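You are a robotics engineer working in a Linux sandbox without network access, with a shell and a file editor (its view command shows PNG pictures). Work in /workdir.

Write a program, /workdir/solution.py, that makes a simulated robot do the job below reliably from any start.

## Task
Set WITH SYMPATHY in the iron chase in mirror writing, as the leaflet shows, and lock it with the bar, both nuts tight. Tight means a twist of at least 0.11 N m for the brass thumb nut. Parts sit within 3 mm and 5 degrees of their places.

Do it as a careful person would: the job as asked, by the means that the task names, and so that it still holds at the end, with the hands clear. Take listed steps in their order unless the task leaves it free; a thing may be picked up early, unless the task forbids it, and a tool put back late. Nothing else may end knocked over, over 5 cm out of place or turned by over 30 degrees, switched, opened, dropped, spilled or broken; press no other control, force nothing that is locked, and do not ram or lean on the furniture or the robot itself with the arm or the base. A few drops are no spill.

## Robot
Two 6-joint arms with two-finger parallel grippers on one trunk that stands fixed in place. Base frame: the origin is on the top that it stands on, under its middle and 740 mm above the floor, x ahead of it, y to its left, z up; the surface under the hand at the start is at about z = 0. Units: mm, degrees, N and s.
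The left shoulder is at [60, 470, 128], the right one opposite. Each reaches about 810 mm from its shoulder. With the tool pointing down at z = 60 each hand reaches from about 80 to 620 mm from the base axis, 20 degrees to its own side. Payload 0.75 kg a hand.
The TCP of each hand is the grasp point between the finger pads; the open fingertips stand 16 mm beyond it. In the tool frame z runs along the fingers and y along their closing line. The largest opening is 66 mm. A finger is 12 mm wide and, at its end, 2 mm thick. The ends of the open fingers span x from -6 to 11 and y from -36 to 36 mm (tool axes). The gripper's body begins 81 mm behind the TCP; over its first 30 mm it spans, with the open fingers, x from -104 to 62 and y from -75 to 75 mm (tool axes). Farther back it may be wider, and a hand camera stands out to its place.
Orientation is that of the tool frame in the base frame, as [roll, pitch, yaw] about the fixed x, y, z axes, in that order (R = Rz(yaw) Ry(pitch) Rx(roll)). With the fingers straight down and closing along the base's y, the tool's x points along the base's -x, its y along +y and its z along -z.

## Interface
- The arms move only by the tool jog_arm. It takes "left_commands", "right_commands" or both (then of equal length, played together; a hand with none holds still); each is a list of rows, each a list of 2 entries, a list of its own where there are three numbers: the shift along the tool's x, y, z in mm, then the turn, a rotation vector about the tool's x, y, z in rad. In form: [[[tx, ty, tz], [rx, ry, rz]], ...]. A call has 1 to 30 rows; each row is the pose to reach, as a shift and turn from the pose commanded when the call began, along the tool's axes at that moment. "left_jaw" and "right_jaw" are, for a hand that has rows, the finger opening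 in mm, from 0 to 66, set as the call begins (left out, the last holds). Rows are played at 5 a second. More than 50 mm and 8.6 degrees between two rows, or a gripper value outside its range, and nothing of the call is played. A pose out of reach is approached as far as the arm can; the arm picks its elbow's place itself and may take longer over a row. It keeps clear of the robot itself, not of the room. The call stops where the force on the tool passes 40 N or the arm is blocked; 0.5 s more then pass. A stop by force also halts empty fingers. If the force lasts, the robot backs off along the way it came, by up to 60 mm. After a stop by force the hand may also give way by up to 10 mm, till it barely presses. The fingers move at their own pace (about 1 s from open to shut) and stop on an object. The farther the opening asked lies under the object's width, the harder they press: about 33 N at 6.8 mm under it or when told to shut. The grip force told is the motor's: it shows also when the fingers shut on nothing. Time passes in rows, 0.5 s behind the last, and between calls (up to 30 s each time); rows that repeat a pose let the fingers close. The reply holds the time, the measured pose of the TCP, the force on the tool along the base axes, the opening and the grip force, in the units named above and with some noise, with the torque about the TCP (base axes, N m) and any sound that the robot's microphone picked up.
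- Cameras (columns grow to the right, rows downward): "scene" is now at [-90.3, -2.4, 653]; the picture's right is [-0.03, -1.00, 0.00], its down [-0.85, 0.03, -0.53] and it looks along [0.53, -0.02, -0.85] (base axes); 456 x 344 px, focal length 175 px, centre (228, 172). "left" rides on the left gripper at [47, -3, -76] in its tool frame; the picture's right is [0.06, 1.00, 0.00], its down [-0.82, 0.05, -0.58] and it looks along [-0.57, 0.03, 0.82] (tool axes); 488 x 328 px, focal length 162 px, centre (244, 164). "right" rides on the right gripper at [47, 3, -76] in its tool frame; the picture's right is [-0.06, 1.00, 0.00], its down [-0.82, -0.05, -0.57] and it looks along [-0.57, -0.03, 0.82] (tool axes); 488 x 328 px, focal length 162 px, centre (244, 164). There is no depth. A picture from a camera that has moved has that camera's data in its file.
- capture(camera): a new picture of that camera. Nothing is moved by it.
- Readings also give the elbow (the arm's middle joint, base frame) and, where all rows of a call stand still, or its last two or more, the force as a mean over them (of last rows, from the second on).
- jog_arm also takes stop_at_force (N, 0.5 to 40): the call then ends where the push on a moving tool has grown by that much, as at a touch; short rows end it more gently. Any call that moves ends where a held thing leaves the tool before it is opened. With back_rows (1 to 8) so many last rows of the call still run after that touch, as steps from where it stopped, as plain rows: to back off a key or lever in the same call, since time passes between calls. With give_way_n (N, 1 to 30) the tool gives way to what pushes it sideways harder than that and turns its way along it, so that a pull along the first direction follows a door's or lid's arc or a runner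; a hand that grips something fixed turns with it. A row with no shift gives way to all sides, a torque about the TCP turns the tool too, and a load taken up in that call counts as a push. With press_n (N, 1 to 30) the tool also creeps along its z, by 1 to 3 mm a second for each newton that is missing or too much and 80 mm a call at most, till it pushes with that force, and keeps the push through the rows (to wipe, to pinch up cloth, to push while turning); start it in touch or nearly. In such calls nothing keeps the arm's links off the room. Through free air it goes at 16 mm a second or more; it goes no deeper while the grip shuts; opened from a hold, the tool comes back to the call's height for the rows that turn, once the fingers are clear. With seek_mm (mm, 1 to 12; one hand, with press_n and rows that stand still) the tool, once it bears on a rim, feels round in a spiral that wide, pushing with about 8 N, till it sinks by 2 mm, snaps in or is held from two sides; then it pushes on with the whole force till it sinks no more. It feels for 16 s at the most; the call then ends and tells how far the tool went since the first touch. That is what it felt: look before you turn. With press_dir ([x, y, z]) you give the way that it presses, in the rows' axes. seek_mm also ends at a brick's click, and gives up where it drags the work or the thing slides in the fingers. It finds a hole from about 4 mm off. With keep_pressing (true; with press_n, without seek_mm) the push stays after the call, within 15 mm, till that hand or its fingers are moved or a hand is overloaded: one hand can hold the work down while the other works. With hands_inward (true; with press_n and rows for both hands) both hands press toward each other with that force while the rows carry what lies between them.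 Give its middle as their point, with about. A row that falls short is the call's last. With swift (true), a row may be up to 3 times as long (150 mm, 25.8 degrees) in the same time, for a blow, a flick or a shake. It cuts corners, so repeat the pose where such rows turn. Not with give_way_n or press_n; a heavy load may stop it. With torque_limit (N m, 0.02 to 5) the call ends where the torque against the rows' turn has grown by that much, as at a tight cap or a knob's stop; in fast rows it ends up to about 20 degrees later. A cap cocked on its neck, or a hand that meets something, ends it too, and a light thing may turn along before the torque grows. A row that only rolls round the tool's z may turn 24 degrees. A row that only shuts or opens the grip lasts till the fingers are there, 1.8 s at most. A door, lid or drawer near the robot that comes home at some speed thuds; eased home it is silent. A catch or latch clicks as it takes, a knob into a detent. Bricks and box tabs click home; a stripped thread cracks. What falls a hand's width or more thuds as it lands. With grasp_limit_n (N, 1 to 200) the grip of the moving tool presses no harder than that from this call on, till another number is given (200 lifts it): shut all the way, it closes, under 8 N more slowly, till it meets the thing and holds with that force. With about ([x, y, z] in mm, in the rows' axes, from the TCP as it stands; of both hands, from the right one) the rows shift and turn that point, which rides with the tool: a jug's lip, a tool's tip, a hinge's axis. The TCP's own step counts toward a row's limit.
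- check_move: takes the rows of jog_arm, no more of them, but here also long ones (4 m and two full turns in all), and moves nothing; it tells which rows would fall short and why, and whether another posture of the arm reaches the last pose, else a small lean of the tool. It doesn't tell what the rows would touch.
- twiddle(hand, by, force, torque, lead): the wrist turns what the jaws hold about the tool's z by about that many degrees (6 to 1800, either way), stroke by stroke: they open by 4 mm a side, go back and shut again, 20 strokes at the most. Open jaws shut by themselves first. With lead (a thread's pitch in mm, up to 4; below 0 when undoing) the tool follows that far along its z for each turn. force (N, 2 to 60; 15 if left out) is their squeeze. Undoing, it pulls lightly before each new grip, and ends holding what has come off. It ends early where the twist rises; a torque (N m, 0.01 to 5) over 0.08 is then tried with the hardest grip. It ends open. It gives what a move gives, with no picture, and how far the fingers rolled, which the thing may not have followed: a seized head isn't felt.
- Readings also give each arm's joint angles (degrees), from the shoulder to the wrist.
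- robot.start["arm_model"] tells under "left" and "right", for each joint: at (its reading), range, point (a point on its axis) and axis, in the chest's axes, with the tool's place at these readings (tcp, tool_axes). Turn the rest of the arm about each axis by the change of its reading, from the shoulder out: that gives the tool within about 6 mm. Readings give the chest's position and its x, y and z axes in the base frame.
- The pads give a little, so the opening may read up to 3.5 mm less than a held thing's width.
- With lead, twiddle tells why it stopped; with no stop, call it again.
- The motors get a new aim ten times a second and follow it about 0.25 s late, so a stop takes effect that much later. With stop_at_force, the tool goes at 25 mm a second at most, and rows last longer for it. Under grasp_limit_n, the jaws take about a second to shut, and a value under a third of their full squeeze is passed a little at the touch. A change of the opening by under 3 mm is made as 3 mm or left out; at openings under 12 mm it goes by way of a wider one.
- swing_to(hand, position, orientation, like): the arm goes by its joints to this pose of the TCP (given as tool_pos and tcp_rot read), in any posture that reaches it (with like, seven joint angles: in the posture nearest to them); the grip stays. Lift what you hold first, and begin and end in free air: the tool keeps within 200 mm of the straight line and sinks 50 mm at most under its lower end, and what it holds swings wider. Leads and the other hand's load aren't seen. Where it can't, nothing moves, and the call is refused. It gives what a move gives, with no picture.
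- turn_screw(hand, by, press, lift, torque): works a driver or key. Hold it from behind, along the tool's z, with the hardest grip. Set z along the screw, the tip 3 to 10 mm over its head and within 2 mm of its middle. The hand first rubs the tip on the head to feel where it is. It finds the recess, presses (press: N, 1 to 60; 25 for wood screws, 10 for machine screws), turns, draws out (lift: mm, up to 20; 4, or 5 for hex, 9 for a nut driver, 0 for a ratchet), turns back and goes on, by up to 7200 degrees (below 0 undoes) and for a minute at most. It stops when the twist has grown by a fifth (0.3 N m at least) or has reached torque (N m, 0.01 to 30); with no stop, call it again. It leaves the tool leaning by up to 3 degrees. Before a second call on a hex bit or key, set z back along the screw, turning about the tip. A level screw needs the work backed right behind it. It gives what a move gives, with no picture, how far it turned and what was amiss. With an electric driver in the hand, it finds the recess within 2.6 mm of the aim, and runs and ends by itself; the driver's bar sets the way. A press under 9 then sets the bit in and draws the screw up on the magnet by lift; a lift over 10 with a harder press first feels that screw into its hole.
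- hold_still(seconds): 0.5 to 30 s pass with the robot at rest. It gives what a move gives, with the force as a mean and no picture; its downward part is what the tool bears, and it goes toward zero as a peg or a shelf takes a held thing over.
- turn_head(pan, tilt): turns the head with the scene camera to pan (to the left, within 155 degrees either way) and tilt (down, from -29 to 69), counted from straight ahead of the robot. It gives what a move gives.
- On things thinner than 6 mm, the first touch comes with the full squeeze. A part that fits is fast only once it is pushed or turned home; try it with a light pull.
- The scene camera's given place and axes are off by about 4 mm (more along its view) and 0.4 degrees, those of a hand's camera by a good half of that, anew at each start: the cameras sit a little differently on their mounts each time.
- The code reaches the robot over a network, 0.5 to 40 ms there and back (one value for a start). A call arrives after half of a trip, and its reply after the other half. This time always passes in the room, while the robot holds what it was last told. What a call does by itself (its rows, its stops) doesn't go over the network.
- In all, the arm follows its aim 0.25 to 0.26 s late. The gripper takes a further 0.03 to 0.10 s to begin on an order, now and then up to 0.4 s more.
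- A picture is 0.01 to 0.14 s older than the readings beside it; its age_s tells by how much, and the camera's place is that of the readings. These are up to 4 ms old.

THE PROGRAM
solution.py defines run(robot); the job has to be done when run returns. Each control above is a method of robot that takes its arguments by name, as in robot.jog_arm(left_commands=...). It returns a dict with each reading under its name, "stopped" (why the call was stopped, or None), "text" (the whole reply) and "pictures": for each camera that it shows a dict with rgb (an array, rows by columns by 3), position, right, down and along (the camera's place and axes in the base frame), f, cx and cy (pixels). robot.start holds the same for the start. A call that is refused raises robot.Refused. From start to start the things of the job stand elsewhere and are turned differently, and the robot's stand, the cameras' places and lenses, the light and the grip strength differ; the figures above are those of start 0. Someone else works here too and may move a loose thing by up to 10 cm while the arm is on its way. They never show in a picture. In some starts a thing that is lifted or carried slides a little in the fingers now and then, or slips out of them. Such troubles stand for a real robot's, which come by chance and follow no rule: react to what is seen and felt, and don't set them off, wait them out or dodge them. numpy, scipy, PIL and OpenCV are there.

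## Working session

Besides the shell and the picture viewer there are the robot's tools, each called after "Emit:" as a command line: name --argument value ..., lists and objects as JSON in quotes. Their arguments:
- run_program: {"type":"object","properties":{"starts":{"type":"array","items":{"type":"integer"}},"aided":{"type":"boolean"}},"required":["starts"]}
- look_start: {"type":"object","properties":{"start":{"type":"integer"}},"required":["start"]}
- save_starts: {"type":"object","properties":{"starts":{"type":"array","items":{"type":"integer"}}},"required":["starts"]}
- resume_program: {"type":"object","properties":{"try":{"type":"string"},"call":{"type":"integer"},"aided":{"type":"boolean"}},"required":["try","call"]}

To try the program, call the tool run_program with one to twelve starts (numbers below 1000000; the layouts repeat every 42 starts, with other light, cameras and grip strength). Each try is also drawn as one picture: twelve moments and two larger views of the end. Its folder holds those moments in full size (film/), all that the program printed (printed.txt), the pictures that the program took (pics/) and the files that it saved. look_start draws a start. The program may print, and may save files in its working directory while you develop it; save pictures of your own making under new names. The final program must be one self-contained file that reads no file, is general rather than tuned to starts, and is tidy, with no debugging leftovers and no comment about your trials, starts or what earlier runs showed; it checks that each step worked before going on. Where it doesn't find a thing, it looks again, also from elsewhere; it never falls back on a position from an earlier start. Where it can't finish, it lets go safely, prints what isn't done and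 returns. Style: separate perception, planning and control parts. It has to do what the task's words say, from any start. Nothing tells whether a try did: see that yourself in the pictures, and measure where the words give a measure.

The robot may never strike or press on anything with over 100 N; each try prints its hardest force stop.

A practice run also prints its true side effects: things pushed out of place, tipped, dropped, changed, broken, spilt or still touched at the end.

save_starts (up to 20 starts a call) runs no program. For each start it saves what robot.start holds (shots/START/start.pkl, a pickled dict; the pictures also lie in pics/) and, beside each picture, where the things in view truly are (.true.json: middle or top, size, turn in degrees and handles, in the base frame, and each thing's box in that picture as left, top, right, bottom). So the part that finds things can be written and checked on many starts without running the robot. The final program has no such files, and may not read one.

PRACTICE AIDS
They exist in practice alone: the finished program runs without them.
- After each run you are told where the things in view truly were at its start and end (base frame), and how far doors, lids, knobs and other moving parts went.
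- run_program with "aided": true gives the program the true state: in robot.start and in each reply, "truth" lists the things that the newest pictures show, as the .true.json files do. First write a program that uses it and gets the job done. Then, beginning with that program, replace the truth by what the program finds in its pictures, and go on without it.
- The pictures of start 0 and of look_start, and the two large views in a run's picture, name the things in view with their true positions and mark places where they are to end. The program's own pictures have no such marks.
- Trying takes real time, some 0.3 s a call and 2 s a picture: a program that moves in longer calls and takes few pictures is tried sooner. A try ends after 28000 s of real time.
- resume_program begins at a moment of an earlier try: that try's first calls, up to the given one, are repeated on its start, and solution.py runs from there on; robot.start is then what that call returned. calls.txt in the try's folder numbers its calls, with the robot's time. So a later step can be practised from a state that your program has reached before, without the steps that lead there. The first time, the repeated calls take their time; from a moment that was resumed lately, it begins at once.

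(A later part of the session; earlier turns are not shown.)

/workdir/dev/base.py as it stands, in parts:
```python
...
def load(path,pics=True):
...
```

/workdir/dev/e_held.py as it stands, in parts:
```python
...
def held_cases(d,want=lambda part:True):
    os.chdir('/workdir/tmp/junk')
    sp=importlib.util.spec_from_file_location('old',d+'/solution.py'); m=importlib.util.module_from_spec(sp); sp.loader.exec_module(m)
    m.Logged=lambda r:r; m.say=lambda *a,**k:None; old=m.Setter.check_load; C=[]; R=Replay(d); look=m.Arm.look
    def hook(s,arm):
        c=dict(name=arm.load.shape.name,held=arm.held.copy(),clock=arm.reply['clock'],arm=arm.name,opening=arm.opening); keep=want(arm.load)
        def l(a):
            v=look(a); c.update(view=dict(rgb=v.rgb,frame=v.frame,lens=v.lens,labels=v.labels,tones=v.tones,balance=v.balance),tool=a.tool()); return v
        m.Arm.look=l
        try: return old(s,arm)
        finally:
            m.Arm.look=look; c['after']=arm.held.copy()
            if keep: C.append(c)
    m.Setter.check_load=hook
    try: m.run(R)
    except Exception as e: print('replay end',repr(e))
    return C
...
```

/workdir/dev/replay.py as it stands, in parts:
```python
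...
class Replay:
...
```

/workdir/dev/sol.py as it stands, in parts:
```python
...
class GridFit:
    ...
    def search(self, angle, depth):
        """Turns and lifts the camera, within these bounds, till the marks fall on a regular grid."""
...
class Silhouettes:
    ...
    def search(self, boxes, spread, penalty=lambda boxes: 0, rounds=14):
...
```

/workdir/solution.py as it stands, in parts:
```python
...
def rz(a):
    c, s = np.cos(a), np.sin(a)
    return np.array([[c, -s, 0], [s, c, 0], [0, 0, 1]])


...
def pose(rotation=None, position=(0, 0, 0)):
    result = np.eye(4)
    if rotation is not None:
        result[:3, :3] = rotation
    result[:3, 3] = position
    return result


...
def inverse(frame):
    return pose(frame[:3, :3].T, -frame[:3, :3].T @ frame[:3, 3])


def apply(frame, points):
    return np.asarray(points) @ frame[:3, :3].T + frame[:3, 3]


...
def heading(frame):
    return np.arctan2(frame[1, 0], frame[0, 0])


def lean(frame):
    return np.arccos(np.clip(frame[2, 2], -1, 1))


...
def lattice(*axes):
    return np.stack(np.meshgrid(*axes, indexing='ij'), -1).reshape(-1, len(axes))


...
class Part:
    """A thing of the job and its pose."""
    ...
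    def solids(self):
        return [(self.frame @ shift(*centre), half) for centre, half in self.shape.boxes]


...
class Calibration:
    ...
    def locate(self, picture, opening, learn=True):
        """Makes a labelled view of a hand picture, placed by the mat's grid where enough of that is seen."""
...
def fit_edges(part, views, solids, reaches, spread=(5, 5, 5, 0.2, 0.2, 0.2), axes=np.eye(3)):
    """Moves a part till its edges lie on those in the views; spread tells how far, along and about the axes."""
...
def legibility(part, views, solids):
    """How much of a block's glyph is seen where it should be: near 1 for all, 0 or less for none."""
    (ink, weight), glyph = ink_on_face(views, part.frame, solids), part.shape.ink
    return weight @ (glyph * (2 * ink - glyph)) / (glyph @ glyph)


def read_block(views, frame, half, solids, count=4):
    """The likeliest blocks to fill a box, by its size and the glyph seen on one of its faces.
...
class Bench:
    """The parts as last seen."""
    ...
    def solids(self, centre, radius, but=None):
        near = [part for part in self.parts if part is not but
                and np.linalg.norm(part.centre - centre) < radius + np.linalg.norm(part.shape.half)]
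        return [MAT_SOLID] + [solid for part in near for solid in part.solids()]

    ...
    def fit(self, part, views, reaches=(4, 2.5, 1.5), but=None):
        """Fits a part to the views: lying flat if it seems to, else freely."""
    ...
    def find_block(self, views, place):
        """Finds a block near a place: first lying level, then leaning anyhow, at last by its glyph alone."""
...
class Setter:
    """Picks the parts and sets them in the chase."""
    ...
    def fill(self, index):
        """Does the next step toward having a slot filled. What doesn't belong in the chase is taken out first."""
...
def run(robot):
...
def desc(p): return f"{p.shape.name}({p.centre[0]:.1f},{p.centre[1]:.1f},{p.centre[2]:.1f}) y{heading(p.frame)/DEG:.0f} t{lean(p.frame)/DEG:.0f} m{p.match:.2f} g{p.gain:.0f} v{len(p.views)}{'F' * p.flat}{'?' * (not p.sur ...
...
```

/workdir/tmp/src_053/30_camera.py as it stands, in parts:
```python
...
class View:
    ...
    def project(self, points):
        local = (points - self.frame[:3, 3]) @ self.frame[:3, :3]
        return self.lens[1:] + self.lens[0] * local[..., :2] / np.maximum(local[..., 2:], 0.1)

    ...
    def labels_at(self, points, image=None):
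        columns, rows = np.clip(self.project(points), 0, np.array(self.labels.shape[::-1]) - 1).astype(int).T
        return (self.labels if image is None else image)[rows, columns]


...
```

```bash
cd /workdir; grep -n "^A \|^picks" -A1 runs/058_start4052/dev.txt | cut -c1-300 | head -8; grep "^pick " runs/058_start4052/dev.txt | cut -c1-230 | sed -n '1,10p;38,46p'; python3 - <<'E'
import pickle,re,numpy as np
out=pickle.load(open('runs/058_start4052/probe.pkl','rb'))
print(out[0][5][:500])
import collections
T=collections.defaultdict(str)
for r,tilt,yaw,tool,some,text in out:
    m=re.search(r'[Rr]ows? (\d+)',text)
    f=lambda j:(j[2]+.35*j[4])*57.3
    T[r,tilt]+=f" {yaw}:{'ok' if 'body' not in text and 'reach' not in text.replace('within reach','') else ('B' if 'body' in text else 'R')+(m.group(1) if m else '')}"
    if yaw==0: T[r,tilt]=f"fold {f(some[-1]):.0f} n{len(some)}"+T[r,tilt]
for k in T: print(k,T[k])
E
grep -n " H(" runs/058_start4042/dev.txt | cut -c1-170 | head -24
```

```text
80:A A(-156.8,420.4,11.5) y8 t0 m0.85 g190 v6F shoulder [-288.22  433.7   126.63] [ -0.01   0.    -0.01   0.04  -0.04   0.09  -0.     0.    -0.    -0.    -0.     0.   -13.5   -0.49  -1.47  -0.     0.    -0.    -2.43   0.35   3.22  -0.     0.    -0.    -0.25  -0.04  -0.1 ]
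81:picks 6 88
82-pick 3.5 tilt 30 [  1.  10. 131.  -6.  71. -10.] 156 152 every row is in reach
pick 3.5 tilt 30 [  1.  10. 131.  -6.  71. -10.] 156 152 every row is in reach
pick 3.7 tilt 40 [  2.  18. 126.  -7.  78.  -9.] 154 149 every row is in reach
pick 5.9 tilt 40 [  2.  16. 127.  -7.  78. 171.] 155 150 every row is in reach
pick 6.8 tilt 30 [  1.   8. 133.  -6.  72. 170.] 158 153 left hand would fall short: row 17 (row 17: the arm would meet the robot's body; short by 3.0 mm and 0.0 degrees; no clear posture reaches the last pose from here; it does w
pick 10.7 tilt 20 [  0.   1. 137.  -6.  65. -12.] 160 156 left hand would fall short: row 17 (row 17: the arm would meet the robot's body; short by 19.0 mm and 0.0 degrees; no clear posture reaches the last pose from here; it does
pick 55.9 tilt 10 [ -2.  -9. 142.  -5.  58. -14.] 163 160 left hand would fall short: row 17 (row 17: the arm would meet the robot's body; short by 51.0 mm and 0.0 degrees; no clear posture reaches the last pose from here)
pick 3.5 tilt 40 [  2.  17. 127.  -7.  78.  -9.] 154 149 every row is in reach
pick 3.5 tilt 30 [  1.  10. 131.  -6.  71. -10.] 156 152 every row is in reach
pick 3.7 tilt 40 [  2.  18. 126.  -7.  78.  -9.] 154 149 every row is in reach
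pick 4.3 tilt 40 [  2.  18. 125.  -7.  80.  -9.] 153 148 every row is in reach
pick 8.2 tilt 43 [ 16.  19. 128. -16.  78.   4.] 155 151 every row is in reach
pick 8.3 tilt 30 [  1.   9. 132.  -6.  72. 170.] 157 153 every row is in reach
pick 8.3 tilt 41 [ -5.  19. 124.  -2.  81. -16.] 152 147 every row is in reach
pick 8.5 tilt 43 [ 16.  18. 126. -16.  80.   4.] 154 150 every row is in reach
pick 9.0 tilt 30 [  1.   7. 133.  -6.  72. 170.] 158 154 left hand would fall short: row 17 (row 17: the arm would meet the robot's body; short by 19.0 mm and 0.0 degrees; no clear posture reaches the last pose from here; it does 
pick 9.1 tilt 35 [-14.  12. 128.   4.  76. -26.] 155 150 every row is in reach
pick 9.3 tilt 35 [-15.  12. 131.   3.  75. 153.] 157 152 every row is in reach
pick 9.6 tilt 35 [-14.  11. 130.   4.  76. 153.] 156 151 every row is in reach
pick 9.7 tilt 30 [  1.   6. 132.  -6.  74. 170.] 158 153 left hand would fall short: row 17 (row 17: the arm would meet the robot's body; short by 7.0 mm and 0.0 degrees; no clear posture reaches the last pose from here; it does w
left hand would fall short: row 16, 18, 19, 20, 21, 22 (row 16: the arm would meet the robot's body; short by 3.0 mm and 0.0 degrees; no clear posture reaches the last pose from here)
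(110, 20) fold 164 n22 0:B16 45:B18 90:B18 135:B18 180:B16 270:B18
(110, 30) fold 160 n22 0:B19 45:B18 90:B18 135:B18 180:B18 270:B18
(110, 40) fold 157 n22 0:B20 45:B18 90:B18 135:B18 180:B20 270:B18
(110, 50) fold 155 n22 0:B20 45:B19 90:B18 135:B19 180:B20 270:B18
(110, 60) fold 152 n22 0:B21 45:B20 90:B19 135:B20 180:B21 270:B19
(110, 70) fold 150 n22 0:B22 45:B21 90:B20 135:B21 180:B22 270:B20
(124, 20) fold 161 n22 0:B22 45:B18 90:B18 135:B18 180:B20 270:B18
(124, 30) fold 158 n22 0:R 45:B18 90:B18 135:B18 180:B22 270:B18
(124, 40) fold 155 n22 0:R 45:B20 90:B19 135:B20 180:R 270:B19
(124, 50) fold 152 n22 0:R 45:B21 90:B20 135:B21 180:R 270:B20
(124, 60) fold 150 n22 0:R 45:B22 90:B21 135:B22 180:R 270:B21
(124, 70) fold 148 n22 0:R 45:R 90:B22 135:R 180:R 270:R
(135, 20) fold 159 n22 0:R 45:B19 90:B18 135:B18 180:R 270:B18
(135, 30) fold 156 n22 0:R 45:B20 90:B19 135:B20 180:R 270:B19
(135, 40) fold 153 n22 0:R 45:B22 90:B20 135:B22 180:R 270:B20
(135, 50) fold 150 n22 0:R 45:R 90:B22 135:R 180:R 270:B22
(135, 60) fold 148 n22 0:R 45:R 90:R 135:R 180:R 270:R
(135, 70) fold 146 n22 0:R 45:R 90:R 135:R 180:R 270:R
(150, 20) fold 156 n22 0:R 45:R 90:B21 135:B22 180:R 270:B22
(150, 30) fold 153 n22 0:R 45:R 90:R 135:R 180:R 270:R
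(150, 40) fold 150 n22 0:R 45:R 90:R 135:R 180:R 270:R
(150, 50) fold 147 n22 0:R 45:R 90:R 135:R 180:R 270:R
(150, 60) fold 145 n22 0:R 45:R 90:R 135:R 180:R 270:R
(150, 70) fold 143 n22 0:R 45:R 90:R 135:R 180:R 270:R
41:   seed None [ -5. 216.  23.] 0.94 H(-6.9,221.1,22.5) y7 t0 m0.81 g212 v7F True
44:   seed None [-153. -372.   12.] 0.92 H(-156.5,-373.6,16.2) y88 t24 m0.69 g141 v7 True
62:    H(-6.9,221.1,22.5) y7 t0 m0.81 g212 v7F 
65:    H(-156.5,-373.6,16.2) y88 t24 m0.69 g141 v7 
133:move 4 H(-6.9,221.1,22.5) y7 t0 m0.81 g212 v7F left cost 0.2 open 44 tilt 0 roll 0 direct
134:    pick 0.49518751606329925 H(-7.3,221.3,22.5) y7 t0 m0.86 g46 v0?
135:    read True H(-7.0,221.1,22.5) y7 t0 m0.80 g248 v8F
145:    rest H(-5.1,30.2,28.8) y-90 t0 m0.85 g41 v1F [ 0.51  1.16 -0.   -0.    0.   -0.26]
314:move 13 H(-156.5,-373.6,16.2) y88 t24 m0.69 g141 v7 right cost 5.8 open 36 tilt 6 roll 0 [ -70.11 -323.07   24.91]
315:    pick 0.8520585731304928 H(-156.9,-373.6,16.5) y89 t24 m0.70 g30 v0?
321:    rest H(-69.2,-323.1,22.5) y30 t0 m0.84 g39 v1F [-0.23  1.9   0.    0.    0.    0.44]
322:move 13 H(-69.2,-323.1,22.5) y30 t0 m0.84 g39 v1F right cost 2.4 open 44 tilt 20 roll 0 direct
323:    pick 0.2700236442493825 H(-69.2,-323.3,22.5) y31 t0 m0.81 g37 v0?
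324:    read True H(-69.3,-323.2,22.5) y30 t0 m0.84 g75 v2F
335:    rest H(-49.4,53.1,28.8) y-90 t0 m0.64 g22 v1F [-0.23  0.51  0.   -0.    0.    0.5 ]
```

```bash
cd /workdir; cat dev/replay.py; sed -n '56,129p' src/40_parts.py | grep -v '#dev$'; sed -n '/^def ink_on_face/,/^def legibility/p;/    def fit(self/,/def prop_up/p;/    def track/,/def read_again/p' src/40_parts.py | grep -v '#dev$'; ls -d runs/05[1238]_*/log.pkl | wc -l; nproc
```

```text
import sys,glob; sys.path.insert(0,'/workdir/dev')
from data import *
import sol
class End(Exception): pass
class Replay:
    class Refused(Exception): pass
    def __init__(s,d,stop=None):
        s.L=[e for e in load(d) if not e[0].startswith('note')]; s.start=s.L[0][2]; s.i=1; s.stop=stop
    def note(s,*a,**k): pass
    def __getattr__(s,name):
        def f(**k):
            if name=='check_move' and (s.i>=len(s.L) or not s.L[s.i][0].endswith('check_move')): return {'text':'ok'}
            while name!='check_move' and s.i<len(s.L) and s.L[s.i][0].endswith('check_move'): s.i+=1
            if s.i>=len(s.L) or (s.stop and s.i>=s.stop): raise End()
            n,_,r=s.L[s.i]; s.i+=1
            if n=='refused:'+name: raise s.Refused(r)
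            if n!=name: raise End(f'diverged at {s.i}: {n} vs {name}')
            return r
        return f
def rundir(n,st=None): return sorted(glob.glob(f'/workdir/runs/{int(n):03d}_start{"*" if st is None else st}'))[0]
def views(d):
    L=load(d); V=[]; i=0
    for n,k,r in L:
        if not n.startswith('note'): i+=1
        if isinstance(r,dict) and 'clock' in r: clock=r['clock']
        if n=='capture': last=r['pictures'].get(k['camera'])
        if n=='note:view':
            v=View(last['rgb'],k['frame'],k['lens']); v.__dict__.update({a:b for a,b in k.items() if a not in('frame','lens')}); v.call=i-1; v.clock=clock; V.append(v)
    cast={h:np.median([c for c in (v.colour_cast() for v in V if v.hand==h) if c is not None] or [np.ones(3)],0) for h in ('left','right')}
    for v in V: v.classify(cast[v.hand],v.mount,v.opening)
    return V
def pic(v,parts=(),s=2,labels=False,solids=[]):
    im=cv2.resize(PAL[v.labels] if labels else np.uint8(255*(v.rgb/255.)**.75),None,fx=s,fy=s,interpolation=cv2.INTER_CUBIC)
    for p in parts:
        for q in np.int32((v.project(apply(p.frame,visible_edges(v,p.shape.edges,p.frame,solids+(p.solids() if len(p.shape.boxes)>1 else []))[:,:3]))*s-.5)*8): cv2.circle(im,tuple(map(int,q)),8,(255,0,0),-1,cv2.LINE_AA,3)
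    return im[::-1,::-1]
if __name__=='__main__':
    # replay.py run start t0 t1 [out] : pictures between two clock times
    V=[v for v in views(rundir(sys.argv[1],sys.argv[2])) if float(sys.argv[3])<=v.clock<=float(sys.argv[4])]
    print([(v.clock,v.kind,v.call) for v in V]); s=float(sys.argv[5]) if len(sys.argv)>5 else 1
    montage([pic(v,s=s) for v in V[:6]],2 if s>1 or len(V)<5 else 3,'/workdir/tmp/o.png')
def views_of(views, points, count):
    """The views that show most of these points, and show them largest."""
    merit = [(view.labels_at(points) != HIDDEN).mean() / np.linalg.norm(points.mean(0) - view.frame[:3, 3]) ** 2
             for view in views]
    return [views[index] for index in np.argsort(merit)[::-1][:count] if merit[index] > 1 / 600 ** 2]


def visible_edges(view, edges, frame, solids):
    toward = unit(apply(inverse(frame), view.frame[:3, 3]) - edges[:, :3])
    facing = np.minimum((edges[:, 6:9] * toward).sum(1), (edges[:, 9:12] * toward).sum(1))
    edges = edges[facing > edges[:, 18]]
    points = apply(frame, edges[:, :3])
    return edges[(view.labels_at(points) != HIDDEN) & ~screened(view.frame[:3, 3], points, solids)]


def find_edges(view, edges, frame, reach):
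    """Searches across each edge's image. Returns the normals, the offsets found, their clarity and weight."""
    points = apply(frame, edges[:, :3])
    pixels = view.project(points)
    along = 10 * (view.project(points + 0.1 * edges[:, 3:6] @ frame[:3, :3].T) - pixels)
    outward = view.project(points + 0.1 * edges[:, 12:15] @ frame[:3, :3].T) - pixels
    tangent = unit(along)
    normal = tangent[:, ::-1] * (1, -1)
    normal *= np.where((normal * outward).sum(1, keepdims=True) < 0, -1, 1)
    offsets = np.arange(-reach - 1.5, reach + 1.6, 0.5)
    profile = 0
    for aside in (-0.8, 0, 0.8):
        at = ((pixels + aside * tangent - 0.5)[:, None] + normal[:, None] * offsets[:, None]).astype(np.float32)
        profile = profile + cv2.remap(view.rgb, at, None, cv2.INTER_CUBIC, borderMode=cv2.BORDER_REPLICATE) / 3
    step = (profile[:, :-4] - profile[:, 4:]) * view.balance
    size = np.linalg.norm(step, axis=-1)
    clarity = size / np.sqrt(profile[:, 2:-2].mean(-1) + 20)
    peak = (size[:, 1:-1] >= size[:, :-2]) & (size[:, 1:-1] > size[:, 2:])
    tinted = (step[:, 1:-1] * edges[:, None, 15:18]).sum(-1) >= -0.03 * size[:, 1:-1]
    merit = np.sqrt(clarity[:, 1:-1]) * peak * tinted / (1 + (offsets[3:-3] / reach) ** 2)
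    each, best = np.arange(len(edges)), merit.argmax(1) + 1
    before, top, after = (size[each, best + k] for k in (-1, 0, 1))
    found = offsets[best + 2] + 0.25 * np.clip((after - before) / np.maximum(2 * top - before - after, 1e-6), -1, 1)
    clarity = np.clip(clarity[each, best] / 1.2, 0, 1) ** 2 * (merit.max(1) > 0)
    return normal, (pixels * normal).sum(1) + found, clarity, np.minimum(np.linalg.norm(along, axis=1) / 3, 1)


def fit_edges(part, views, solids, reaches, spread=(5, 5, 5, 0.2, 0.2, 0.2), axes=np.eye(3)):
    """Moves a part till its edges lie on those in the views; spread tells how far, along and about the axes."""
    start, axes = part.frame, np.kron(np.eye(2), axes)
    prior = axes @ np.diag(np.array(spread, float) ** -2) @ axes.T
    own = part.solids() if len(part.shape.boxes) > 1 else []
    shown = [(view, visible_edges(view, part.shape.edges, start, solids + own)) for view in views]
    shown = [(view, edges) for view, edges in shown if len(edges)]
    part.match = part.gain = part.support = 0.0
    if not shown:
        return part
    local = np.vstack([edges[:, :3] for _, edges in shown])
    cameras = np.concatenate([np.tile(view.frame, (len(edges), 1, 1)) for view, edges in shown])
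    lenses = np.vstack([np.tile(view.lens, (len(edges), 1)) for view, edges in shown])
    for reach in reaches:
        normal, target, clarity, weight = map(np.concatenate, zip(*[
            find_edges(view, edges, part.frame, reach) for view, edges in shown]))
        plane = np.c_[normal * lenses[:, :1], (normal * lenses[:, 1:]).sum(1) - target]
        plane = np.einsum('nij,nj->ni', cameras[:, :3, :3], plane)
        for width in (reach / 2, reach / 3, reach / 4):
            points = apply(part.frame, local)
            sight = points - cameras[:, :3, 3]
            slope = plane / (sight * cameras[:, :3, 2]).sum(1, keepdims=True)
            error, slope = (slope * sight).sum(1), np.c_[slope, np.cross(points - part.centre, slope)]
            trust = weight * clarity / (1 + (error / width) ** 2) ** 2
            information = slope.T @ (slope * trust[:, None])
            pull = prior @ difference(start, part.frame) - slope.T @ (trust * error)
            part.frame = nudged(part.frame, np.linalg.solve(information + prior, pull))
    matched = weight * clarity / (1 + (error / 0.7) ** 4)
    part.support, part.information = weight.sum(), information
    part.match, part.gain = matched.sum() / (part.support + 3), matched.sum() - 0.4 * part.support
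    return part

def ink_on_face(views, frame, solids, margin=0):
    """How much of each square millimetre of a block's glyph face and a margin looks inked, and how well it is seen."""
    points = apply(frame, lattice(*[np.arange(0.5 - half, half) for half in (24 + margin, 16 + margin)],
                                  [BLOCK_HEIGHT / 2 - 1]))
    ink, weight = np.zeros((2, len(points)))
    for view in views:
        sight = view.frame[:3, 3] - apply(frame, UP * BLOCK_HEIGHT / 2)
        facing = unit(sight) @ frame[:3, 2]
        if facing > 0.25:
            seen = np.nonzero(view.labels_at(points) == WOOD)[0]
            seen = seen[~screened(view.frame[:3, 3], points[seen], solids)]
            sharpness = (facing * 150 / np.linalg.norm(sight)) ** 2
            ink[seen] += sharpness * (1 - view.labels_at(points[seen], view.tones))
            weight[seen] += sharpness
    return ink / (weight + 1e-9), weight / (weight + 0.3)


def legibility(part, views, solids):
    def fit(self, part, views, reaches=(4, 2.5, 1.5), but=None):
        """Fits a part to the views: lying flat if it seems to, else freely."""
        solids, start = self.around(part, but), part.frame
        fit_edges(part, views, solids, reaches, (3, 3, 1.5, 0.04, 0.04, 0.2) if part.flat else (4, 4, 4, 0.2, 0.2, 0.2))
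        part.frame, part.flat, part.views = settled(part.shape, part.frame), False, views
        sunk = part.corners[:, 2].min() < self.level(part.corners, part.shape is not CHASE).min() - 2
        enough = (0.6 if sunk else 0.75 if part.shape is STRIP else 0.85) * part.match
        for frame, near in ((part.frame, (2, 1.5)), (start, reaches)):
            flat = None if part.flat else self._laid_flat(part.shape, frame)
            if flat and fit_edges(flat, views, solids, near, FLAT).match > enough:
                part.frame, part.match, part.gain, part.flat = flat.frame, flat.match, flat.gain, True
        part.sure = part.match > 0.55 and (part.sure or part.shape.name not in BLOCKS)
        return part

    def refit(self, part, views):
        """Fits a part that may have slid a little: from its pose, and from places round that if need be."""
        starts = [part.frame] + [shift(*spot) @ part.frame for radius in (2.5, 5.5) for spot in circle(radius, 6)]
        tries = [self.fit(part.guess(), views, (5, 3, 2, 1.5), part)]
        if tries[0].match < 0.65 or not tries[0].flat:
            tries += [self.fit(Part(part.shape, start), views, but=part) for start in starts]
        best = max(tries, key=lambda found: found.gain + 0.15 * abs(found.gain) * found.flat)
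        part.frame, part.flat, part.views, part.match, part.gain = best.frame, best.flat, views, best.match, best.gain
        part.sure = best.sure or part.sure and best.match > 0.55
        return part

    def prop_up(self, strip, views):
    def track(self, part, view):
        """Fits a part to a new view, starting from where it was. Returns how far off that was, None if it's gone."""
        spread = FLAT if part.flat else (2.5, 2.5, 1.2, 0.05, 0.05, 0.1)
        found = fit_edges(part.guess(), [view], self.around(part), (4, 2.5, 1.5), spread)
        if found.match < np.clip(0.6 * part.match, 0.38, 0.5):
            return None
        moved = np.linalg.norm(found.corners - part.corners, axis=1).max()
        part.frame, part.views = found.frame, part.views[-7:] * int(moved < 2.5) + [view]
        return moved

    def read_again(self, part):
38
2
```

```bash
cd /workdir; d=runs/056_start4042; cat $d/printed.txt | head -3; python3 - <<'E'
import glob,json,os
d='/workdir/runs/056_start4042'
T={int(l.split()[0]):float(l.split()[1]) for l in open(d+'/calls.txt') if l[0].isdigit()}
for f in sorted(glob.glob(d+'/pics/*.json'),key=lambda f:int(os.path.basename(f).split('_')[0])):
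    n=int(os.path.basename(f).split('_')[0]); j=json.load(open(f))
    if 470<T.get(n,0)<660: print(os.path.basename(f)[:-5],T.get(n),[round(v) for v in j['position']],end=' | ')
E
cat tmp/v.py | head -20
```

```text
Trying again: the grip on the A failed.
Trying again: the A was not where it had been seen.
Trying again: the H could not be read.
426_left 480.7 [289, 379, 162] | 432_left 488.4 [228, 393, 194] | 435_left 491.7 [256, 449, 206] | 439_left 495.2 [253, 431, 207] | 447_left 507.6 [222, 473, 208] | 450_left 510.9 [276, 488, 211] | 453_left 514.4 [155, 331, 204] | 456_left 518.7 [266, 374, 203] | 459_left 522.3 [301, 528, 206] | 464_left 526.3 [239, 402, 172] | 472_left 535.1 [283, 92, 169] | 483_left 547.6 [288, 90, 170] | 486_right 550.7 [338, -193, 173] | 498_right 561.3 [285, 104, 173] | 508_right 571.4 [290, 92, 175] | 513_right 579.5 [157, -334, 174] | 527_right 595.6 [264, -278, 178] | 534_right 606.0 [270, -289, 177] | 536_right 607.0 [276, -282, 178] | 539_right 611.3 [384, -319, 99] | 542_right 614.2 [179, -334, 124] | 545_right 617.7 [221, -179, 100] | 550_right 622.7 [263, -288, 180] | 560_right 635.2 [286, 106, 172] | 570_right 647.4 [290, 93, 177] | 572_right 649.7 [248, -183, 180] | import sys,cv2,numpy as np
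# usage: v.py out scale cols files...
out,sc,cols=sys.argv[1],float(sys.argv[2]),int(sys.argv[3])
ims=[]
for f in sys.argv[4:]:
    im=cv2.imread(f)
    if 'scene' not in f and 'film' not in f: im=im[::-1,::-1]
    im=cv2.resize(im,None,fx=sc,fy=sc,interpolation=cv2.INTER_CUBIC)
    cv2.putText(im,f.split('/')[-1][:-4],(4,14),0,.5,(0,255,255),1)
    ims.append(im)
h=max(i.shape[0] for i in ims);w=max(i.shape[1] for i in ims)
ims=[cv2.copyMakeBorder(i,0,h-i.shape[0],0,w-i.shape[1],0) for i in ims]
while len(ims)%cols: ims.append(np.zeros_like(ims[0]))
cv2.imwrite(out,np.vstack([np.hstack(ims[i:i+cols]) for i in range(0,len(ims),cols)]))
```

```bash
cd /workdir; python3 - <<'E'
import cv2,json,numpy as np
d='runs/056_start4042/pics/'
out=[]
for n,p in (('513_right',(183,-338,16)),('534_right',None),('536_right',None),('539_right',None),('542_right',None),('545_right',None),('550_right',None),('560_right',None),('570_right',(291,88,35))):
    im=cv2.imread(d+n+'.png'); j=json.load(open(d+n+'.json'))
    p=np.array(p or (268,-285,25),float)-j['position']
    u=j['f']*p@j['right']/(p@j['along'])+j['cx']; v=j['f']*p@j['down']/(p@j['along'])+j['cy']
    if n[:3]=='560': u,v=240,110
    M=np.float32([[1,0,55-u],[0,1,55-v]]); c=cv2.warpAffine(im,M,(110,110))[::-1,::-1]
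    c=cv2.resize(np.uint8(255*(c/255.)**.75),None,fx=2.6,fy=2.6,interpolation=cv2.INTER_CUBIC); cv2.putText(c,n,(4,14),0,.5,(0,255,255),1); out.append(c)
out.append(out[0]*0)
cv2.imwrite('tmp/o.png',np.vstack([np.hstack(out[:5]),np.hstack(out[5:])]))
E
```

```text
(no output)
```

View /workdir/tmp/o.png

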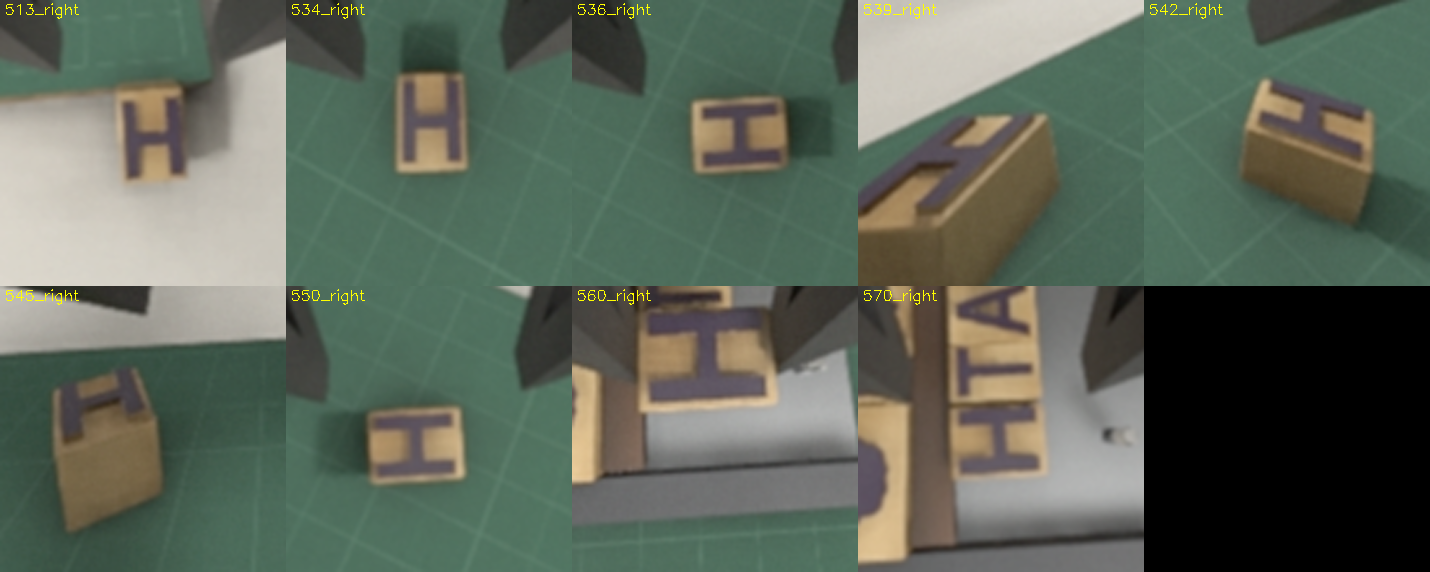

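```bash
cd /workdir; sed -n '/^class View/,/^def /p' src/30_camera.py | grep -v '#dev$' | head -90; cat > dev/e_h.py <<'E'
# e_h.py dir... : replays runs, records the evidence on the H's orientation
import sys,os,pickle,importlib.util; sys.path.insert(0,'/workdir/dev')
from replay import *
for d in sys.argv[1:]:
    d='/workdir/'+d; out='/workdir/tmp/h_'+os.path.basename(d)+'.pkl'
    if os.path.exists(out): continue
    sp=importlib.util.spec_from_file_location('old',d+'/solution.py'); m=importlib.util.module_from_spec(sp); sp.loader.exec_module(m)
    m.Logged=lambda r:r; R=[]; flip=m.pose(m.rz(np.pi))
    def patch(v,frame):
        pts=m.apply(frame,m.lattice(np.arange(-14,14.01,.25),np.arange(-18,18.01,.25),[m.BLOCK_HEIGHT/2]))
        at=np.float32(v.project(pts)-.5).reshape(113,145,2)
        return dict(rgb=cv2.remap(v.rgb,at,None,cv2.INTER_CUBIC),tones=cv2.remap(np.float32(v.tones),at,None,cv2.INTER_LINEAR),labels=v.labels_at(pts).reshape(113,145),eye=m.apply(m.inverse(frame),v.frame[:3,3]),balance=v.balance)
    ra=m.Bench.read_again
    def read_again(s,p):
        if p.shape.name in 'HS':
            a,b=[s.fit(m.Part(p.shape,p.frame@f),p.views,but=p) for f in (np.eye(4),flip)]
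            R.append(dict(kind='read',name=p.shape.name,margin=a.gain-b.gain,gain=a.gain,n=len(p.views),patches=[patch(v,a.frame) for v in p.views] if p.shape.name=='H' else []))
        return ra(s,p)
    m.Bench.read_again=read_again
    cl=m.Setter.check_load
    def check_load(s,arm):
        v=cl(s,arm); p=arm.load
        if p.shape.name=='H':
            a,b=[m.fit_edges(m.Part(p.shape,p.frame@f),[v],[],(2.5,1.5),(1,1,1,.02,.02,.02)) for f in (np.eye(4),flip)]
            R.append(dict(kind='held',name='H',margin=a.gain-b.gain,gain=a.gain,n=1,patches=[patch(v,a.frame)]))
        return v
    m.Setter.check_load=check_load
    sb=m.Setter.set_bar
    def stop(*a): raise KeyboardInterrupt
    m.Setter.set_bar=stop
    try: m.run(Replay(d))
    except KeyboardInterrupt: pass
    except Exception as e: print('replay end',repr(e))
    pickle.dump(R,open(out,'wb'))
    print(os.path.basename(d),' '.join(f"{r['name']}{r['kind'][0]}{r['margin']:.1f}/{r['n']}" for r in R),flush=True)
E
ls -d runs/058_start4042 runs/053_* runs/051_* > tmp/dirs; (OMP_NUM_THREADS=1 timeout 550 python3 dev/e_h.py $(awk 'NR%2' tmp/dirs) 2>&1 | grep -v "^Set\|^A nut\|^Trying\|^Not in" > tmp/h1.txt &  OMP_NUM_THREADS=1 timeout 550 python3 dev/e_h.py $(awk 'NR%2==0' tmp/dirs) 2>&1 | grep -v "^Set\|^A nut\|^Trying\|^Not in" > tmp/h2.txt; wait); cat tmp/h1.txt tmp/h2.txt | cut -c1-200
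```

```text
class View:
    """A picture with its camera's pose and lens (focal length and centre)."""

    def __init__(self, rgb, frame, lens):
        self.rgb, self.frame, self.lens = rgb, frame, np.array(lens, float)
        smooth = cv2.GaussianBlur(rgb.astype(np.float32), (0, 0), 1.0) + 4
        red, green, blue = np.moveaxis(smooth, -1, 0)
        self.green = (green > 1.2 * red) & (green > 1.02 * blue) & (green > 25)
        self.pale = (smooth.min(-1) > 0.72 * smooth.max(-1)) & (green > 85) & ~self.green

    def rays(self, pixels):
        flat = (pixels - self.lens[1:]) / self.lens[0]
        return np.concatenate([flat, np.ones(flat.shape[:-1] + (1,))], -1)

    def on_level(self, pixels, height):
        rays = self.rays(pixels) @ self.frame[:3, :3].T
        reach = (height - self.frame[2, 3]) / np.minimum(rays[..., 2], -1e-3)
        return self.frame[:3, 3] + rays * reach[..., None]

    def project(self, points):
        local = (points - self.frame[:3, 3]) @ self.frame[:3, :3]
        return self.lens[1:] + self.lens[0] * local[..., :2] / np.maximum(local[..., 2:], 0.1)

    def colour_cast(self):
        """The gains of red, green and blue that give the mat its true colour; None without enough mat."""
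        mat = self.rgb[::3, ::3][self.green[::3, ::3]] + 2.0
        return np.exp([-0.42, 0, -0.21]) / np.median(mat / mat[:, 1:2], axis=0) if len(mat) > 800 else None

    def classify(self, balance, mount, opening):
        """Gives each pixel a colour class and a tone; it is hidden where the fingers are."""
        self.balance = balance
        smooth = (cv2.GaussianBlur(self.rgb.astype(np.float32), (0, 0), 0.8) + 2) * np.float32(balance)
        red, yellow = np.log(smooth[..., 0] / smooth[..., 1]), np.log(smooth[..., 1] / smooth[..., 2])
        warm = red + 0.12 * np.maximum(yellow, 0) > 0.1
        labels = np.where(red < -0.2, MAT, PLAIN).astype(np.uint8)
        corners = self.frame[:3, :3].T @ (np.c_[rectangle(*MAT_HALF - 3), [MAT_TOP] * 4] - self.frame[:3, 3]).T
        rays = self.rays(lattice(np.arange(0.0, labels.shape[1], 4), np.arange(0.0, labels.shape[0], 4)) + 2)
        over_mat = (rays @ np.cross(corners.T, np.roll(corners.T, -1, axis=0)).T > 0).all(1)
        over_mat = cv2.resize(np.uint8(over_mat).reshape(-1, labels.shape[0] // 4).T, labels.shape[::-1])
        labels[(labels == PLAIN) & (over_mat > 0)] = STEEL
        labels[warm] = WOOD
        labels[ndimage.binary_fill_holes(warm) & (red > -0.1) & (cv2.blur(np.float32(warm), (21, 21)) > 0.4)] = WOOD
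        labels[(red > -0.15) & (yellow > np.interp(smooth[..., 1], (160, 215, 240), (0.68, 0.55, 0.17)))] = BRASS
        for side in (-1, 1):
            outline = np.int32(self.project(apply(self.frame @ inverse(mount), finger_outline(opening, side))))
            cv2.fillPoly(labels, [outline], HIDDEN)
            cv2.polylines(labels, [outline], True, HIDDEN, 5)
        labels[:2] = labels[-2:] = labels[:, :2] = labels[:, -2:] = HIDDEN
        shine = np.log(smooth[..., 1] / np.median(np.r_[smooth[labels == MAT][::9, 1], 80]))
        self.labels = labels
        self.tones = np.float16(np.clip(np.where(labels == STEEL, shine / 0.5, yellow / 0.42), 0, 1))
        self.scenery = self.green = self.pale = None

    def outline(self, part):
        """The pixels within the outline of a part's corners."""
        hull = cv2.convexHull(np.int32(np.clip(self.project(part.corners), -2e3, 2e3)))
        return cv2.fillConvexPoly(np.zeros(self.labels.shape, np.uint8), hull, 1) > 0

    def labels_at(self, points, image=None):
        columns, rows = np.clip(self.project(points), 0, np.array(self.labels.shape[::-1]) - 1).astype(int).T
        return (self.labels if image is None else image)[rows, columns]


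def mat_misfit(view, mats, stride):
051_start1008 Hr14.0/8 Hh6.1/1 Sr39.2/8 Hr9.2/6 Hh6.6/1
051_start2061 Hr23.8/8 Hh8.1/1 Sr39.7/8 Hh3.7/1 Hr7.9/2 Hh8.7/1
051_start3018 Hh7.3/1 Hr10.4/2 Hh5.3/1 Sr1.7/1 Sr0.0/1 Sr-4.9/1 Sr9.2/2 Hh0.4/1 Hr0.0/1 Hh6.2/1 Hr4.2/1 Hr8.7/2 Hh8.5/1
051_start3026 Hr14.1/8 Hh6.1/1 Sr19.8/6 Hh7.1/1 Hr9.0/2 Hh7.1/1
051_start3037 Hr17.3/8 Hh7.7/1 Sr19.4/8 Hh-0.0/1 Hh0.0/1 Hr-0.0/1 Hh-6.6/1 Hr-4.8/1 Hr9.4/2 Hh6.0/1
051_start3050 Hr25.6/8 Hh5.4/1 Sr36.0/8 Hr10.7/8 Hh6.6/1
053_start3048 Hr6.9/8 Hh6.6/1 Sr22.8/8 Hh4.2/1 Hr6.7/2 Hh5.0/1
053_start3057 Hr16.4/8 Hh7.2/1 Sr37.4/8 Hr15.5/8 Hh6.8/1
053_start3067 Hr15.4/8 Hr17.7/4 Hh5.5/1 Sr38.0/8 Hh0.0/1 Hr0.0/1 Hh0.0/1 Hr0.0/1 Hh-0.0/1 Hr-0.0/1 Hh6.7/1 Hr4.7/1 Hr8.8/2 Hh8.1/1
053_start3069 Hr21.6/7 Hh2.9/1 Sr28.9/8 Hh6.3/1 Hr9.2/2 Hh6.8/1
053_start3071 Hr15.2/8 Hh2.5/1 Sr29.5/8 Hr14.1/7 Hh6.2/1
053_start3073 Hh-1.3/1 Hr-0.1/1 Hh-0.6/1 Hr-0.0/1 Hh-0.0/1 Hr0.0/1 Hh6.8/1 Hr2.6/1 Hr7.6/2 Hh8.4/1 Sr34.1/8 Hh-5.2/1 Hr-3.6/1 Hr7.5/2 Hh5.4/1
Stopped: invalid literal for int() with base 10: '/workdir'.
058_start4042 
051_start2028 Hr24.3/8 Hh3.1/1 Sr24.1/8 Hr15.2/8 Hh9.2/1
051_start3013 Hr19.4/8 Hh7.9/1 Sr26.8/8 Hr13.8/8 Hh6.4/1
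051_start3024 Hr5.7/8 Hh4.1/1 Sr34.8/8 Hr16.5/5 Hh7.4/1
051_start3036 Hr24.5/8 Hh4.2/1 Sr22.2/8 Hr20.3/8 Hh6.7/1
Stopped: the strip could not be set.
051_start3048 Hr6.1/8 Hh7.6/1 Sr31.9/8 Hh0.9/1 Hr11.0/2 Hh6.7/1
051_start3052 Hr14.9/8 Hh7.4/1 Sr35.3/8 Hr10.5/8 Hh4.3/1
053_start3056 Hr10.4/6 Hh6.3/1 Sr29.5/8 Hh5.5/1 Hh0.3/1 Hr9.2/2 Hh7.1/1
053_start3066 Hr14.5/8 Hh8.6/1 Sr31.9/8 Hr11.7/7 Hh5.9/1
053_start3068 Hr15.8/8 Hh5.0/1 Sr25.7/8 Hh7.2/1 Hr10.0/2 Hh4.6/1
053_start3070 Hh4.7/1 Hr7.7/2 Hh-1.4/1 Sr23.1/8 Hh-0.2/1 Hh7.8/1 Hr5.1/1 Hr9.8/2 Hh3.2/1
053_start3072 Hr22.0/8 Hh7.2/1 Sr38.3/8 Hh0.0/1 Hr0.0/1 Hh0.0/1 Hr-0.0/1 Hh-7.9/1 Hr-3.7/1 Hr10.8/2 Hh8.4/1
053_start3074 Hr16.7/8 Hh6.4/1 Sr37.1/8 Hr9.0/8 Hh8.0/1
```

```bash
cd /workdir; sed -n '/    def locate/,/^    def [a-z_]*(self[^)]*):$/p' src/30_camera.py | grep -v '#dev$' | head -40; sed -n '/    def look/,$p' src/70_arm.py | grep -v '#dev$' | head -16; cat runs/056_start4042/pics/536_right.json | tr -d ' \n' | cut -c1-400; grep -n "def guess" -A6 src/20_shapes.py
```

```text
    def locate(self, picture, opening, learn=True):
        """Makes a labelled view of a hand picture, placed by the mat's grid where enough of that is seen."""
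        view = View(picture['rgb'], None, self.lens)
        view.calibration, view.picture, view.opening = self, picture, opening
        if learn and opening > 45 and len(self.finger_sightings) < 12:
            self._find_fingers(view, opening)
        view.joints = self.chain.solve(reported_pose(picture) @ inverse(self.given_mount))
        view.frame, slopes = self._camera(view.joints)
        self._place(view, (slopes @ self.covariance @ slopes.T)[:6, :6] + 2 * self.SCATTER, learn)
        self.casts += [cast for cast in [view.colour_cast()] if cast is not None]
        view.classify(np.median(self.casts or [np.ones(3)], axis=0), self.mount, opening)
        return view
    def look(self):
        """Takes a hand picture; where the mat places it, that also corrects the tool's pose nearby."""
        picture = self.robot.capture(camera=self.name)['pictures'][self.name]
        view = self.calibration.locate(picture, self.opening, self.load is None)
        self.joints = view.joints
        self.anchor = view.frame @ inverse(self.calibration.tool(view.joints) @ self.calibration.mount)
        if self.load:
            self.load.frame = self.tool() @ self.held
        return view
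{"position":[275.6,-282.3,177.9],"right":[-0.4427,0.8952,-0.0508],"down":[0.8564,0.4389,0.2721],"along":[0.2659,0.077,-0.9609],"f":161.9,"cx":244.0,"cy":164.0,"age_s":0.115}
192:    def guess(self):
193-        """A copy that can be fitted without moving this part."""
194-        return Part(self.shape, self.frame)
195-
196-    def solids(self):
197-        return [(self.frame @ shift(*centre), half) for centre, half in self.shape.boxes]
198-
```

```bash
cd /workdir; cat > dev/e_h2.py <<'E'
import sys,os,pickle,json,importlib.util; sys.path.insert(0,'/workdir/dev')
from replay import *
from PIL import Image
d='/workdir/runs/058_start4042'
os.makedirs('/tmp/start4042',exist_ok=True); os.chdir('/tmp/start4042')
sp=importlib.util.spec_from_file_location('old',d+'/solution.py'); m=importlib.util.module_from_spec(sp); sp.loader.exec_module(m)
m.Logged=lambda r:r; fill=m.Setter.fill; K={}
def f2(s,i):
    if i==13: K['s']=s; raise KeyboardInterrupt
    return fill(s,i)
m.Setter.fill=f2
try: m.run(Replay(d))
except KeyboardInterrupt: pass
s=K['s']; b=s.bench; arm=s.scout.arms[1]
def view(n,o):
    p='/workdir/runs/056_start4042/pics/%d_right'%n; j={k:np.array(v) if isinstance(v,list) else v for k,v in json.load(open(p+'.json')).items()}
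    j['rgb']=np.array(Image.open(p+'.png').convert('RGB')); return arm.calibration.locate(j,o,False)
V={n:view(n,o) for n,o in ((534,40),(536,44),(539,66),(542,66),(545,66),(550,44))}
H=[p for p in b.loose if p.shape.name=='H'][0]; b.parts.remove(H)
flip=m.pose(m.rz(np.pi))
p=b.find_block([V[534],V[536],V[550]],np.array([-70.,-323,22])); print(m.desc(p))
for ns in ([534],[536],[550],[534,536],[539],[542],[545],[534,536,539,542,545],list(V)):
    vs=[V[n] for n in ns]; so=b.solids(p.centre,50)
    print(ns,'direct',[round(b.fit(m.Part(p.shape,p.frame@f),vs).gain,1) for f in (np.eye(4),flip)],'leg',round(m.legibility(p,vs,so),2))
    print('    list',[f'{q.shape.name} y{m.heading(q.frame)/m.DEG:.0f} t{m.lean(q.frame)/m.DEG:.0f} g{q.gain:.1f}{"F"*q.flat}' for q in [b.fit(q,vs) for q in m.read_block(vs,p.frame,p.shape.half,so)]])
E
OMP_NUM_THREADS=1 python3 dev/e_h2.py 2>&1 | tail -22 | cut -c1-240
```

```text
H(-69.1,-323.8,22.5) y-153 t0 m0.84 g113 v3F
[534] direct [np.float64(38.7), np.float64(38.6)] leg 1.05
    list ['H y28 t0 g38.6F', 'M y28 t0 g-11.3F', 'H y-152 t0 g38.7F', 'M y-153 t0 g4.1F']
[536] direct [np.float64(38.0), np.float64(34.9)] leg 1.01
    list ['H y27 t0 g35.0F', 'M y27 t0 g2.9F', 'H y-153 t0 g38.1F', 'M y-152 t0 g3.8F']
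[550] direct [np.float64(38.3), np.float64(38.9)] leg 1.06
    list ['H y27 t0 g38.9F', 'M y28 t9 g7.9', 'H y-153 t0 g38.1F', 'M y-153 t0 g-12.5F']
[534, 536] direct [np.float64(75.0), np.float64(73.4)] leg 1.15
    list ['H y27 t0 g73.4F', 'M y28 t0 g-32.2F', 'H y-153 t0 g75.1F', 'M y-152 t0 g-30.9F']
[539] direct [np.float64(36.7), np.float64(40.3)] leg 0.54
    list ['H y27 t0 g37.5F', 'P y27 t0 g19.2F', 'H y-153 t0 g35.3F', 'P y-152 t0 g5.7F']
[542] direct [np.float64(36.9), np.float64(39.5)] leg 0.68
    list ['H y28 t0 g39.4F', 'P y27 t0 g21.7F', 'H y-152 t0 g36.9F', 'P y-152 t0 g25.9F']
[545] direct [np.float64(35.8), np.float64(35.3)] leg 0.63
    list ['H y28 t0 g35.3F', 'M y30 t0 g-7.7F', 'H y-152 t0 g35.9F', 'P y-153 t0 g11.3F']
[534, 536, 539, 542, 545] direct [np.float64(172.5), np.float64(173.5)] leg 1.17
    list ['H y27 t0 g173.0F', 'M y27 t0 g-82.9F', 'H y-152 t0 g172.5F', 'M y-153 t0 g-78.5F']
[534, 536, 539, 542, 545, 550] direct [np.float64(212.3), np.float64(211.9)] leg 1.21
    list ['H y27 t0 g211.7F', 'M y27 t0 g-92.4F', 'H y-153 t0 g211.8F', 'M y-153 t0 g-96.3F']
```

```bash
cd /workdir; cat >> dev/e_h2.py <<'E'
def patch(v,frame):
    pts=m.apply(frame,m.lattice(np.arange(-14,14.01,.25),np.arange(-18,18.01,.25),[m.BLOCK_HEIGHT/2]))
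    at=np.float32(v.project(pts)-.5).reshape(113,145,2)
    return dict(rgb=cv2.remap(v.rgb,at,None,cv2.INTER_CUBIC),tones=cv2.remap(np.float32(v.tones),at,None,cv2.INTER_LINEAR),labels=v.labels_at(pts).reshape(113,145),eye=m.apply(m.inverse(frame),v.frame[:3,3]),balance=v.balance)
q=b.fit(m.Part(p.shape,p.frame@flip),list(V.values()))
pickle.dump([dict(kind='read',name='H',margin=0,gain=0,n=6,patches=[patch(v,q.frame) for v in V.values()])],open('/workdir/tmp/h_056_start4042.pkl','wb'))
E
OMP_NUM_THREADS=1 python3 dev/e_h2.py >/dev/null 2>&1; rm tmp/h_058_start4042.pkl
cat > dev/e_h3.py <<'E'
import pickle,glob,numpy as np,cv2
X,Y=np.arange(-14,14.01,.25),np.arange(-18,18.01,.25)
def yellow(p):
    c=(np.float32(p['rgb'])+2)*p['balance']; return np.log(c[...,1]/c[...,2])
def feats(p):
    c=(np.float32(p['rgb'])+2)*p['balance']
    return dict(yel=np.log(c[...,1]/c[...,2]),tones=p['tones'],lin=(c[...,1]-c[...,2]),lum=c[...,1])
def mid(prof,lo,hi,inner):
    # mean of the two half-level crossings
    out=[]
    for s in (-1,1):
        y=Y*s; k=np.argsort(y); y,q=y[k],prof[k]
        ink=q[(np.abs(y)<inner)].mean(); sel=(y>lo)&(y<hi); wood=q[sel].max()
        f=np.clip((q-ink)/(wood-ink+1e-9),0,1); top=y[sel][q[sel].argmax()]
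        z=(y>0)&(y<=top); i=np.nonzero(f[z]<.5)[0]
        if not len(i) or i[-1]+1>=z.sum(): return np.nan
        i=i[-1]; yy,ff=y[z],f[z]; out.append(s*(yy[i]+.25*(.5-ff[i])/(ff[i+1]-ff[i])))
    return np.mean(out)
def est(p,k):
    f=feats(p)[k]
    bar=mid(f[np.abs(X)<2.5].mean(0),3,7,1); st=mid(f[np.abs(np.abs(X)-7.15)<1].mean(0),11,15.5,9)
    return bar,st
if __name__=='__main__':
    rows=[]
    for fn in sorted(glob.glob('tmp/h_0*.pkl')):
        R=[r for r in pickle.load(open(fn,'rb')) if r['name']=='H']
        for i,r in enumerate(R):
            if r['kind']=='read' and r['n']>1:
                for p in r['patches']:
                    e=p['eye']-[0,0,11.5]; d=np.linalg.norm(e)
                    rows.append((fn[-8:-4],np.degrees(np.arccos(e[2]/d)),d,e[1]/e[2],*[v for k in('yel','tones','lin','lum') for v in est(p,k)]))
    A=np.array([r[1:] for r in rows]); np.set_printoptions(precision=2,suppress=True,linewidth=200)
    for lo,hi,dm in ((0,15,170),(15,30,170),(30,45,170),(0,30,260),(45,70,200)):
        s=(A[:,0]>=lo)&(A[:,0]<hi)&(A[:,1]<dm); print(lo,hi,dm,s.sum())
        for j,k in enumerate(('yel','tones','lin','lum')):
            b,st=A[s,3+2*j],A[s,4+2*j]; b0=b+1.2*A[s,2]*0
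            print('   ',k,'bar-stem %.2f sd %.2f min %.2f nan %d | bar %.2f sd %.2f'%(np.nanmean(b-st),np.nanstd(b-st),np.nanmin(b-st),np.isnan(b-st).sum(),np.nanmean(b),np.nanstd(b)))
    for r in rows:
        if r[0]=='4042': print(np.array(r[1:4]),np.array(r[4::2])-np.array(r[5::2]))
E
python3 dev/e_h3.py
```

```text
0 15 170 24
    yel bar-stem 0.46 sd 0.14 min 0.22 nan 0 | bar 0.35 sd 0.22
    tones bar-stem 0.47 sd 0.12 min 0.21 nan 0 | bar 0.35 sd 0.19
    lin bar-stem 0.46 sd 0.17 min 0.08 nan 0 | bar 0.39 sd 0.23
    lum bar-stem 0.47 sd 0.37 min -0.22 nan 0 | bar 0.42 sd 0.41
15 30 170 42
    yel bar-stem 0.38 sd 0.23 min -0.70 nan 0 | bar 0.35 sd 0.11
    tones bar-stem 0.42 sd 0.15 min 0.20 nan 0 | bar 0.35 sd 0.11
    lin bar-stem 0.43 sd 0.07 min 0.24 nan 0 | bar 0.36 sd 0.10
    lum bar-stem 0.40 sd 0.08 min 0.25 nan 0 | bar 0.37 sd 0.11
30 45 170 1
    yel bar-stem 0.49 sd 0.00 min 0.49 nan 0 | bar 0.34 sd 0.00
    tones bar-stem 0.66 sd 0.00 min 0.66 nan 0 | bar 0.47 sd 0.00
    lin bar-stem 0.55 sd 0.00 min 0.55 nan 0 | bar 0.46 sd 0.00
    lum bar-stem 0.35 sd 0.00 min 0.35 nan 0 | bar 0.41 sd 0.00
0 30 260 111
    yel bar-stem 0.45 sd 0.27 min -0.70 nan 1 | bar 0.40 sd 0.20
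    tones bar-stem 0.48 sd 0.36 min -0.12 nan 1 | bar 0.40 sd 0.19
    lin bar-stem 0.49 sd 0.29 min -0.15 nan 1 | bar 0.43 sd 0.25
    lum bar-stem 0.46 sd 0.39 min -1.26 nan 1 | bar 0.41 sd 0.35
45 70 200 7
    yel bar-stem 0.34 sd 0.15 min 0.12 nan 0 | bar 0.29 sd 0.16
    tones bar-stem 0.34 sd 0.49 min -0.50 nan 0 | bar 0.31 sd 0.06
    lin bar-stem 0.30 sd 0.30 min -0.18 nan 0 | bar 0.26 sd 0.26
    lum bar-stem 0.27 sd 0.52 min -0.59 nan 0 | bar 0.24 sd 1.01
[  1.07 143.28  -0.02] [0.55 0.55 0.18 0.08]
[  2.56 143.14   0.01] [ 0.46  0.52  0.08 -0.22]
[ 60.48 133.87  -1.19] [ 0.12 -0.13 -0.18 -0.59]
[ 49.23 135.     0.03] [ 0.3   0.36  0.07 -0.37]
[ 60.1  132.77   1.74] [0.53 1.13 0.76 0.67]
[  3.02 143.3   -0.  ] [ 0.56  0.57  0.29 -0.15]
```

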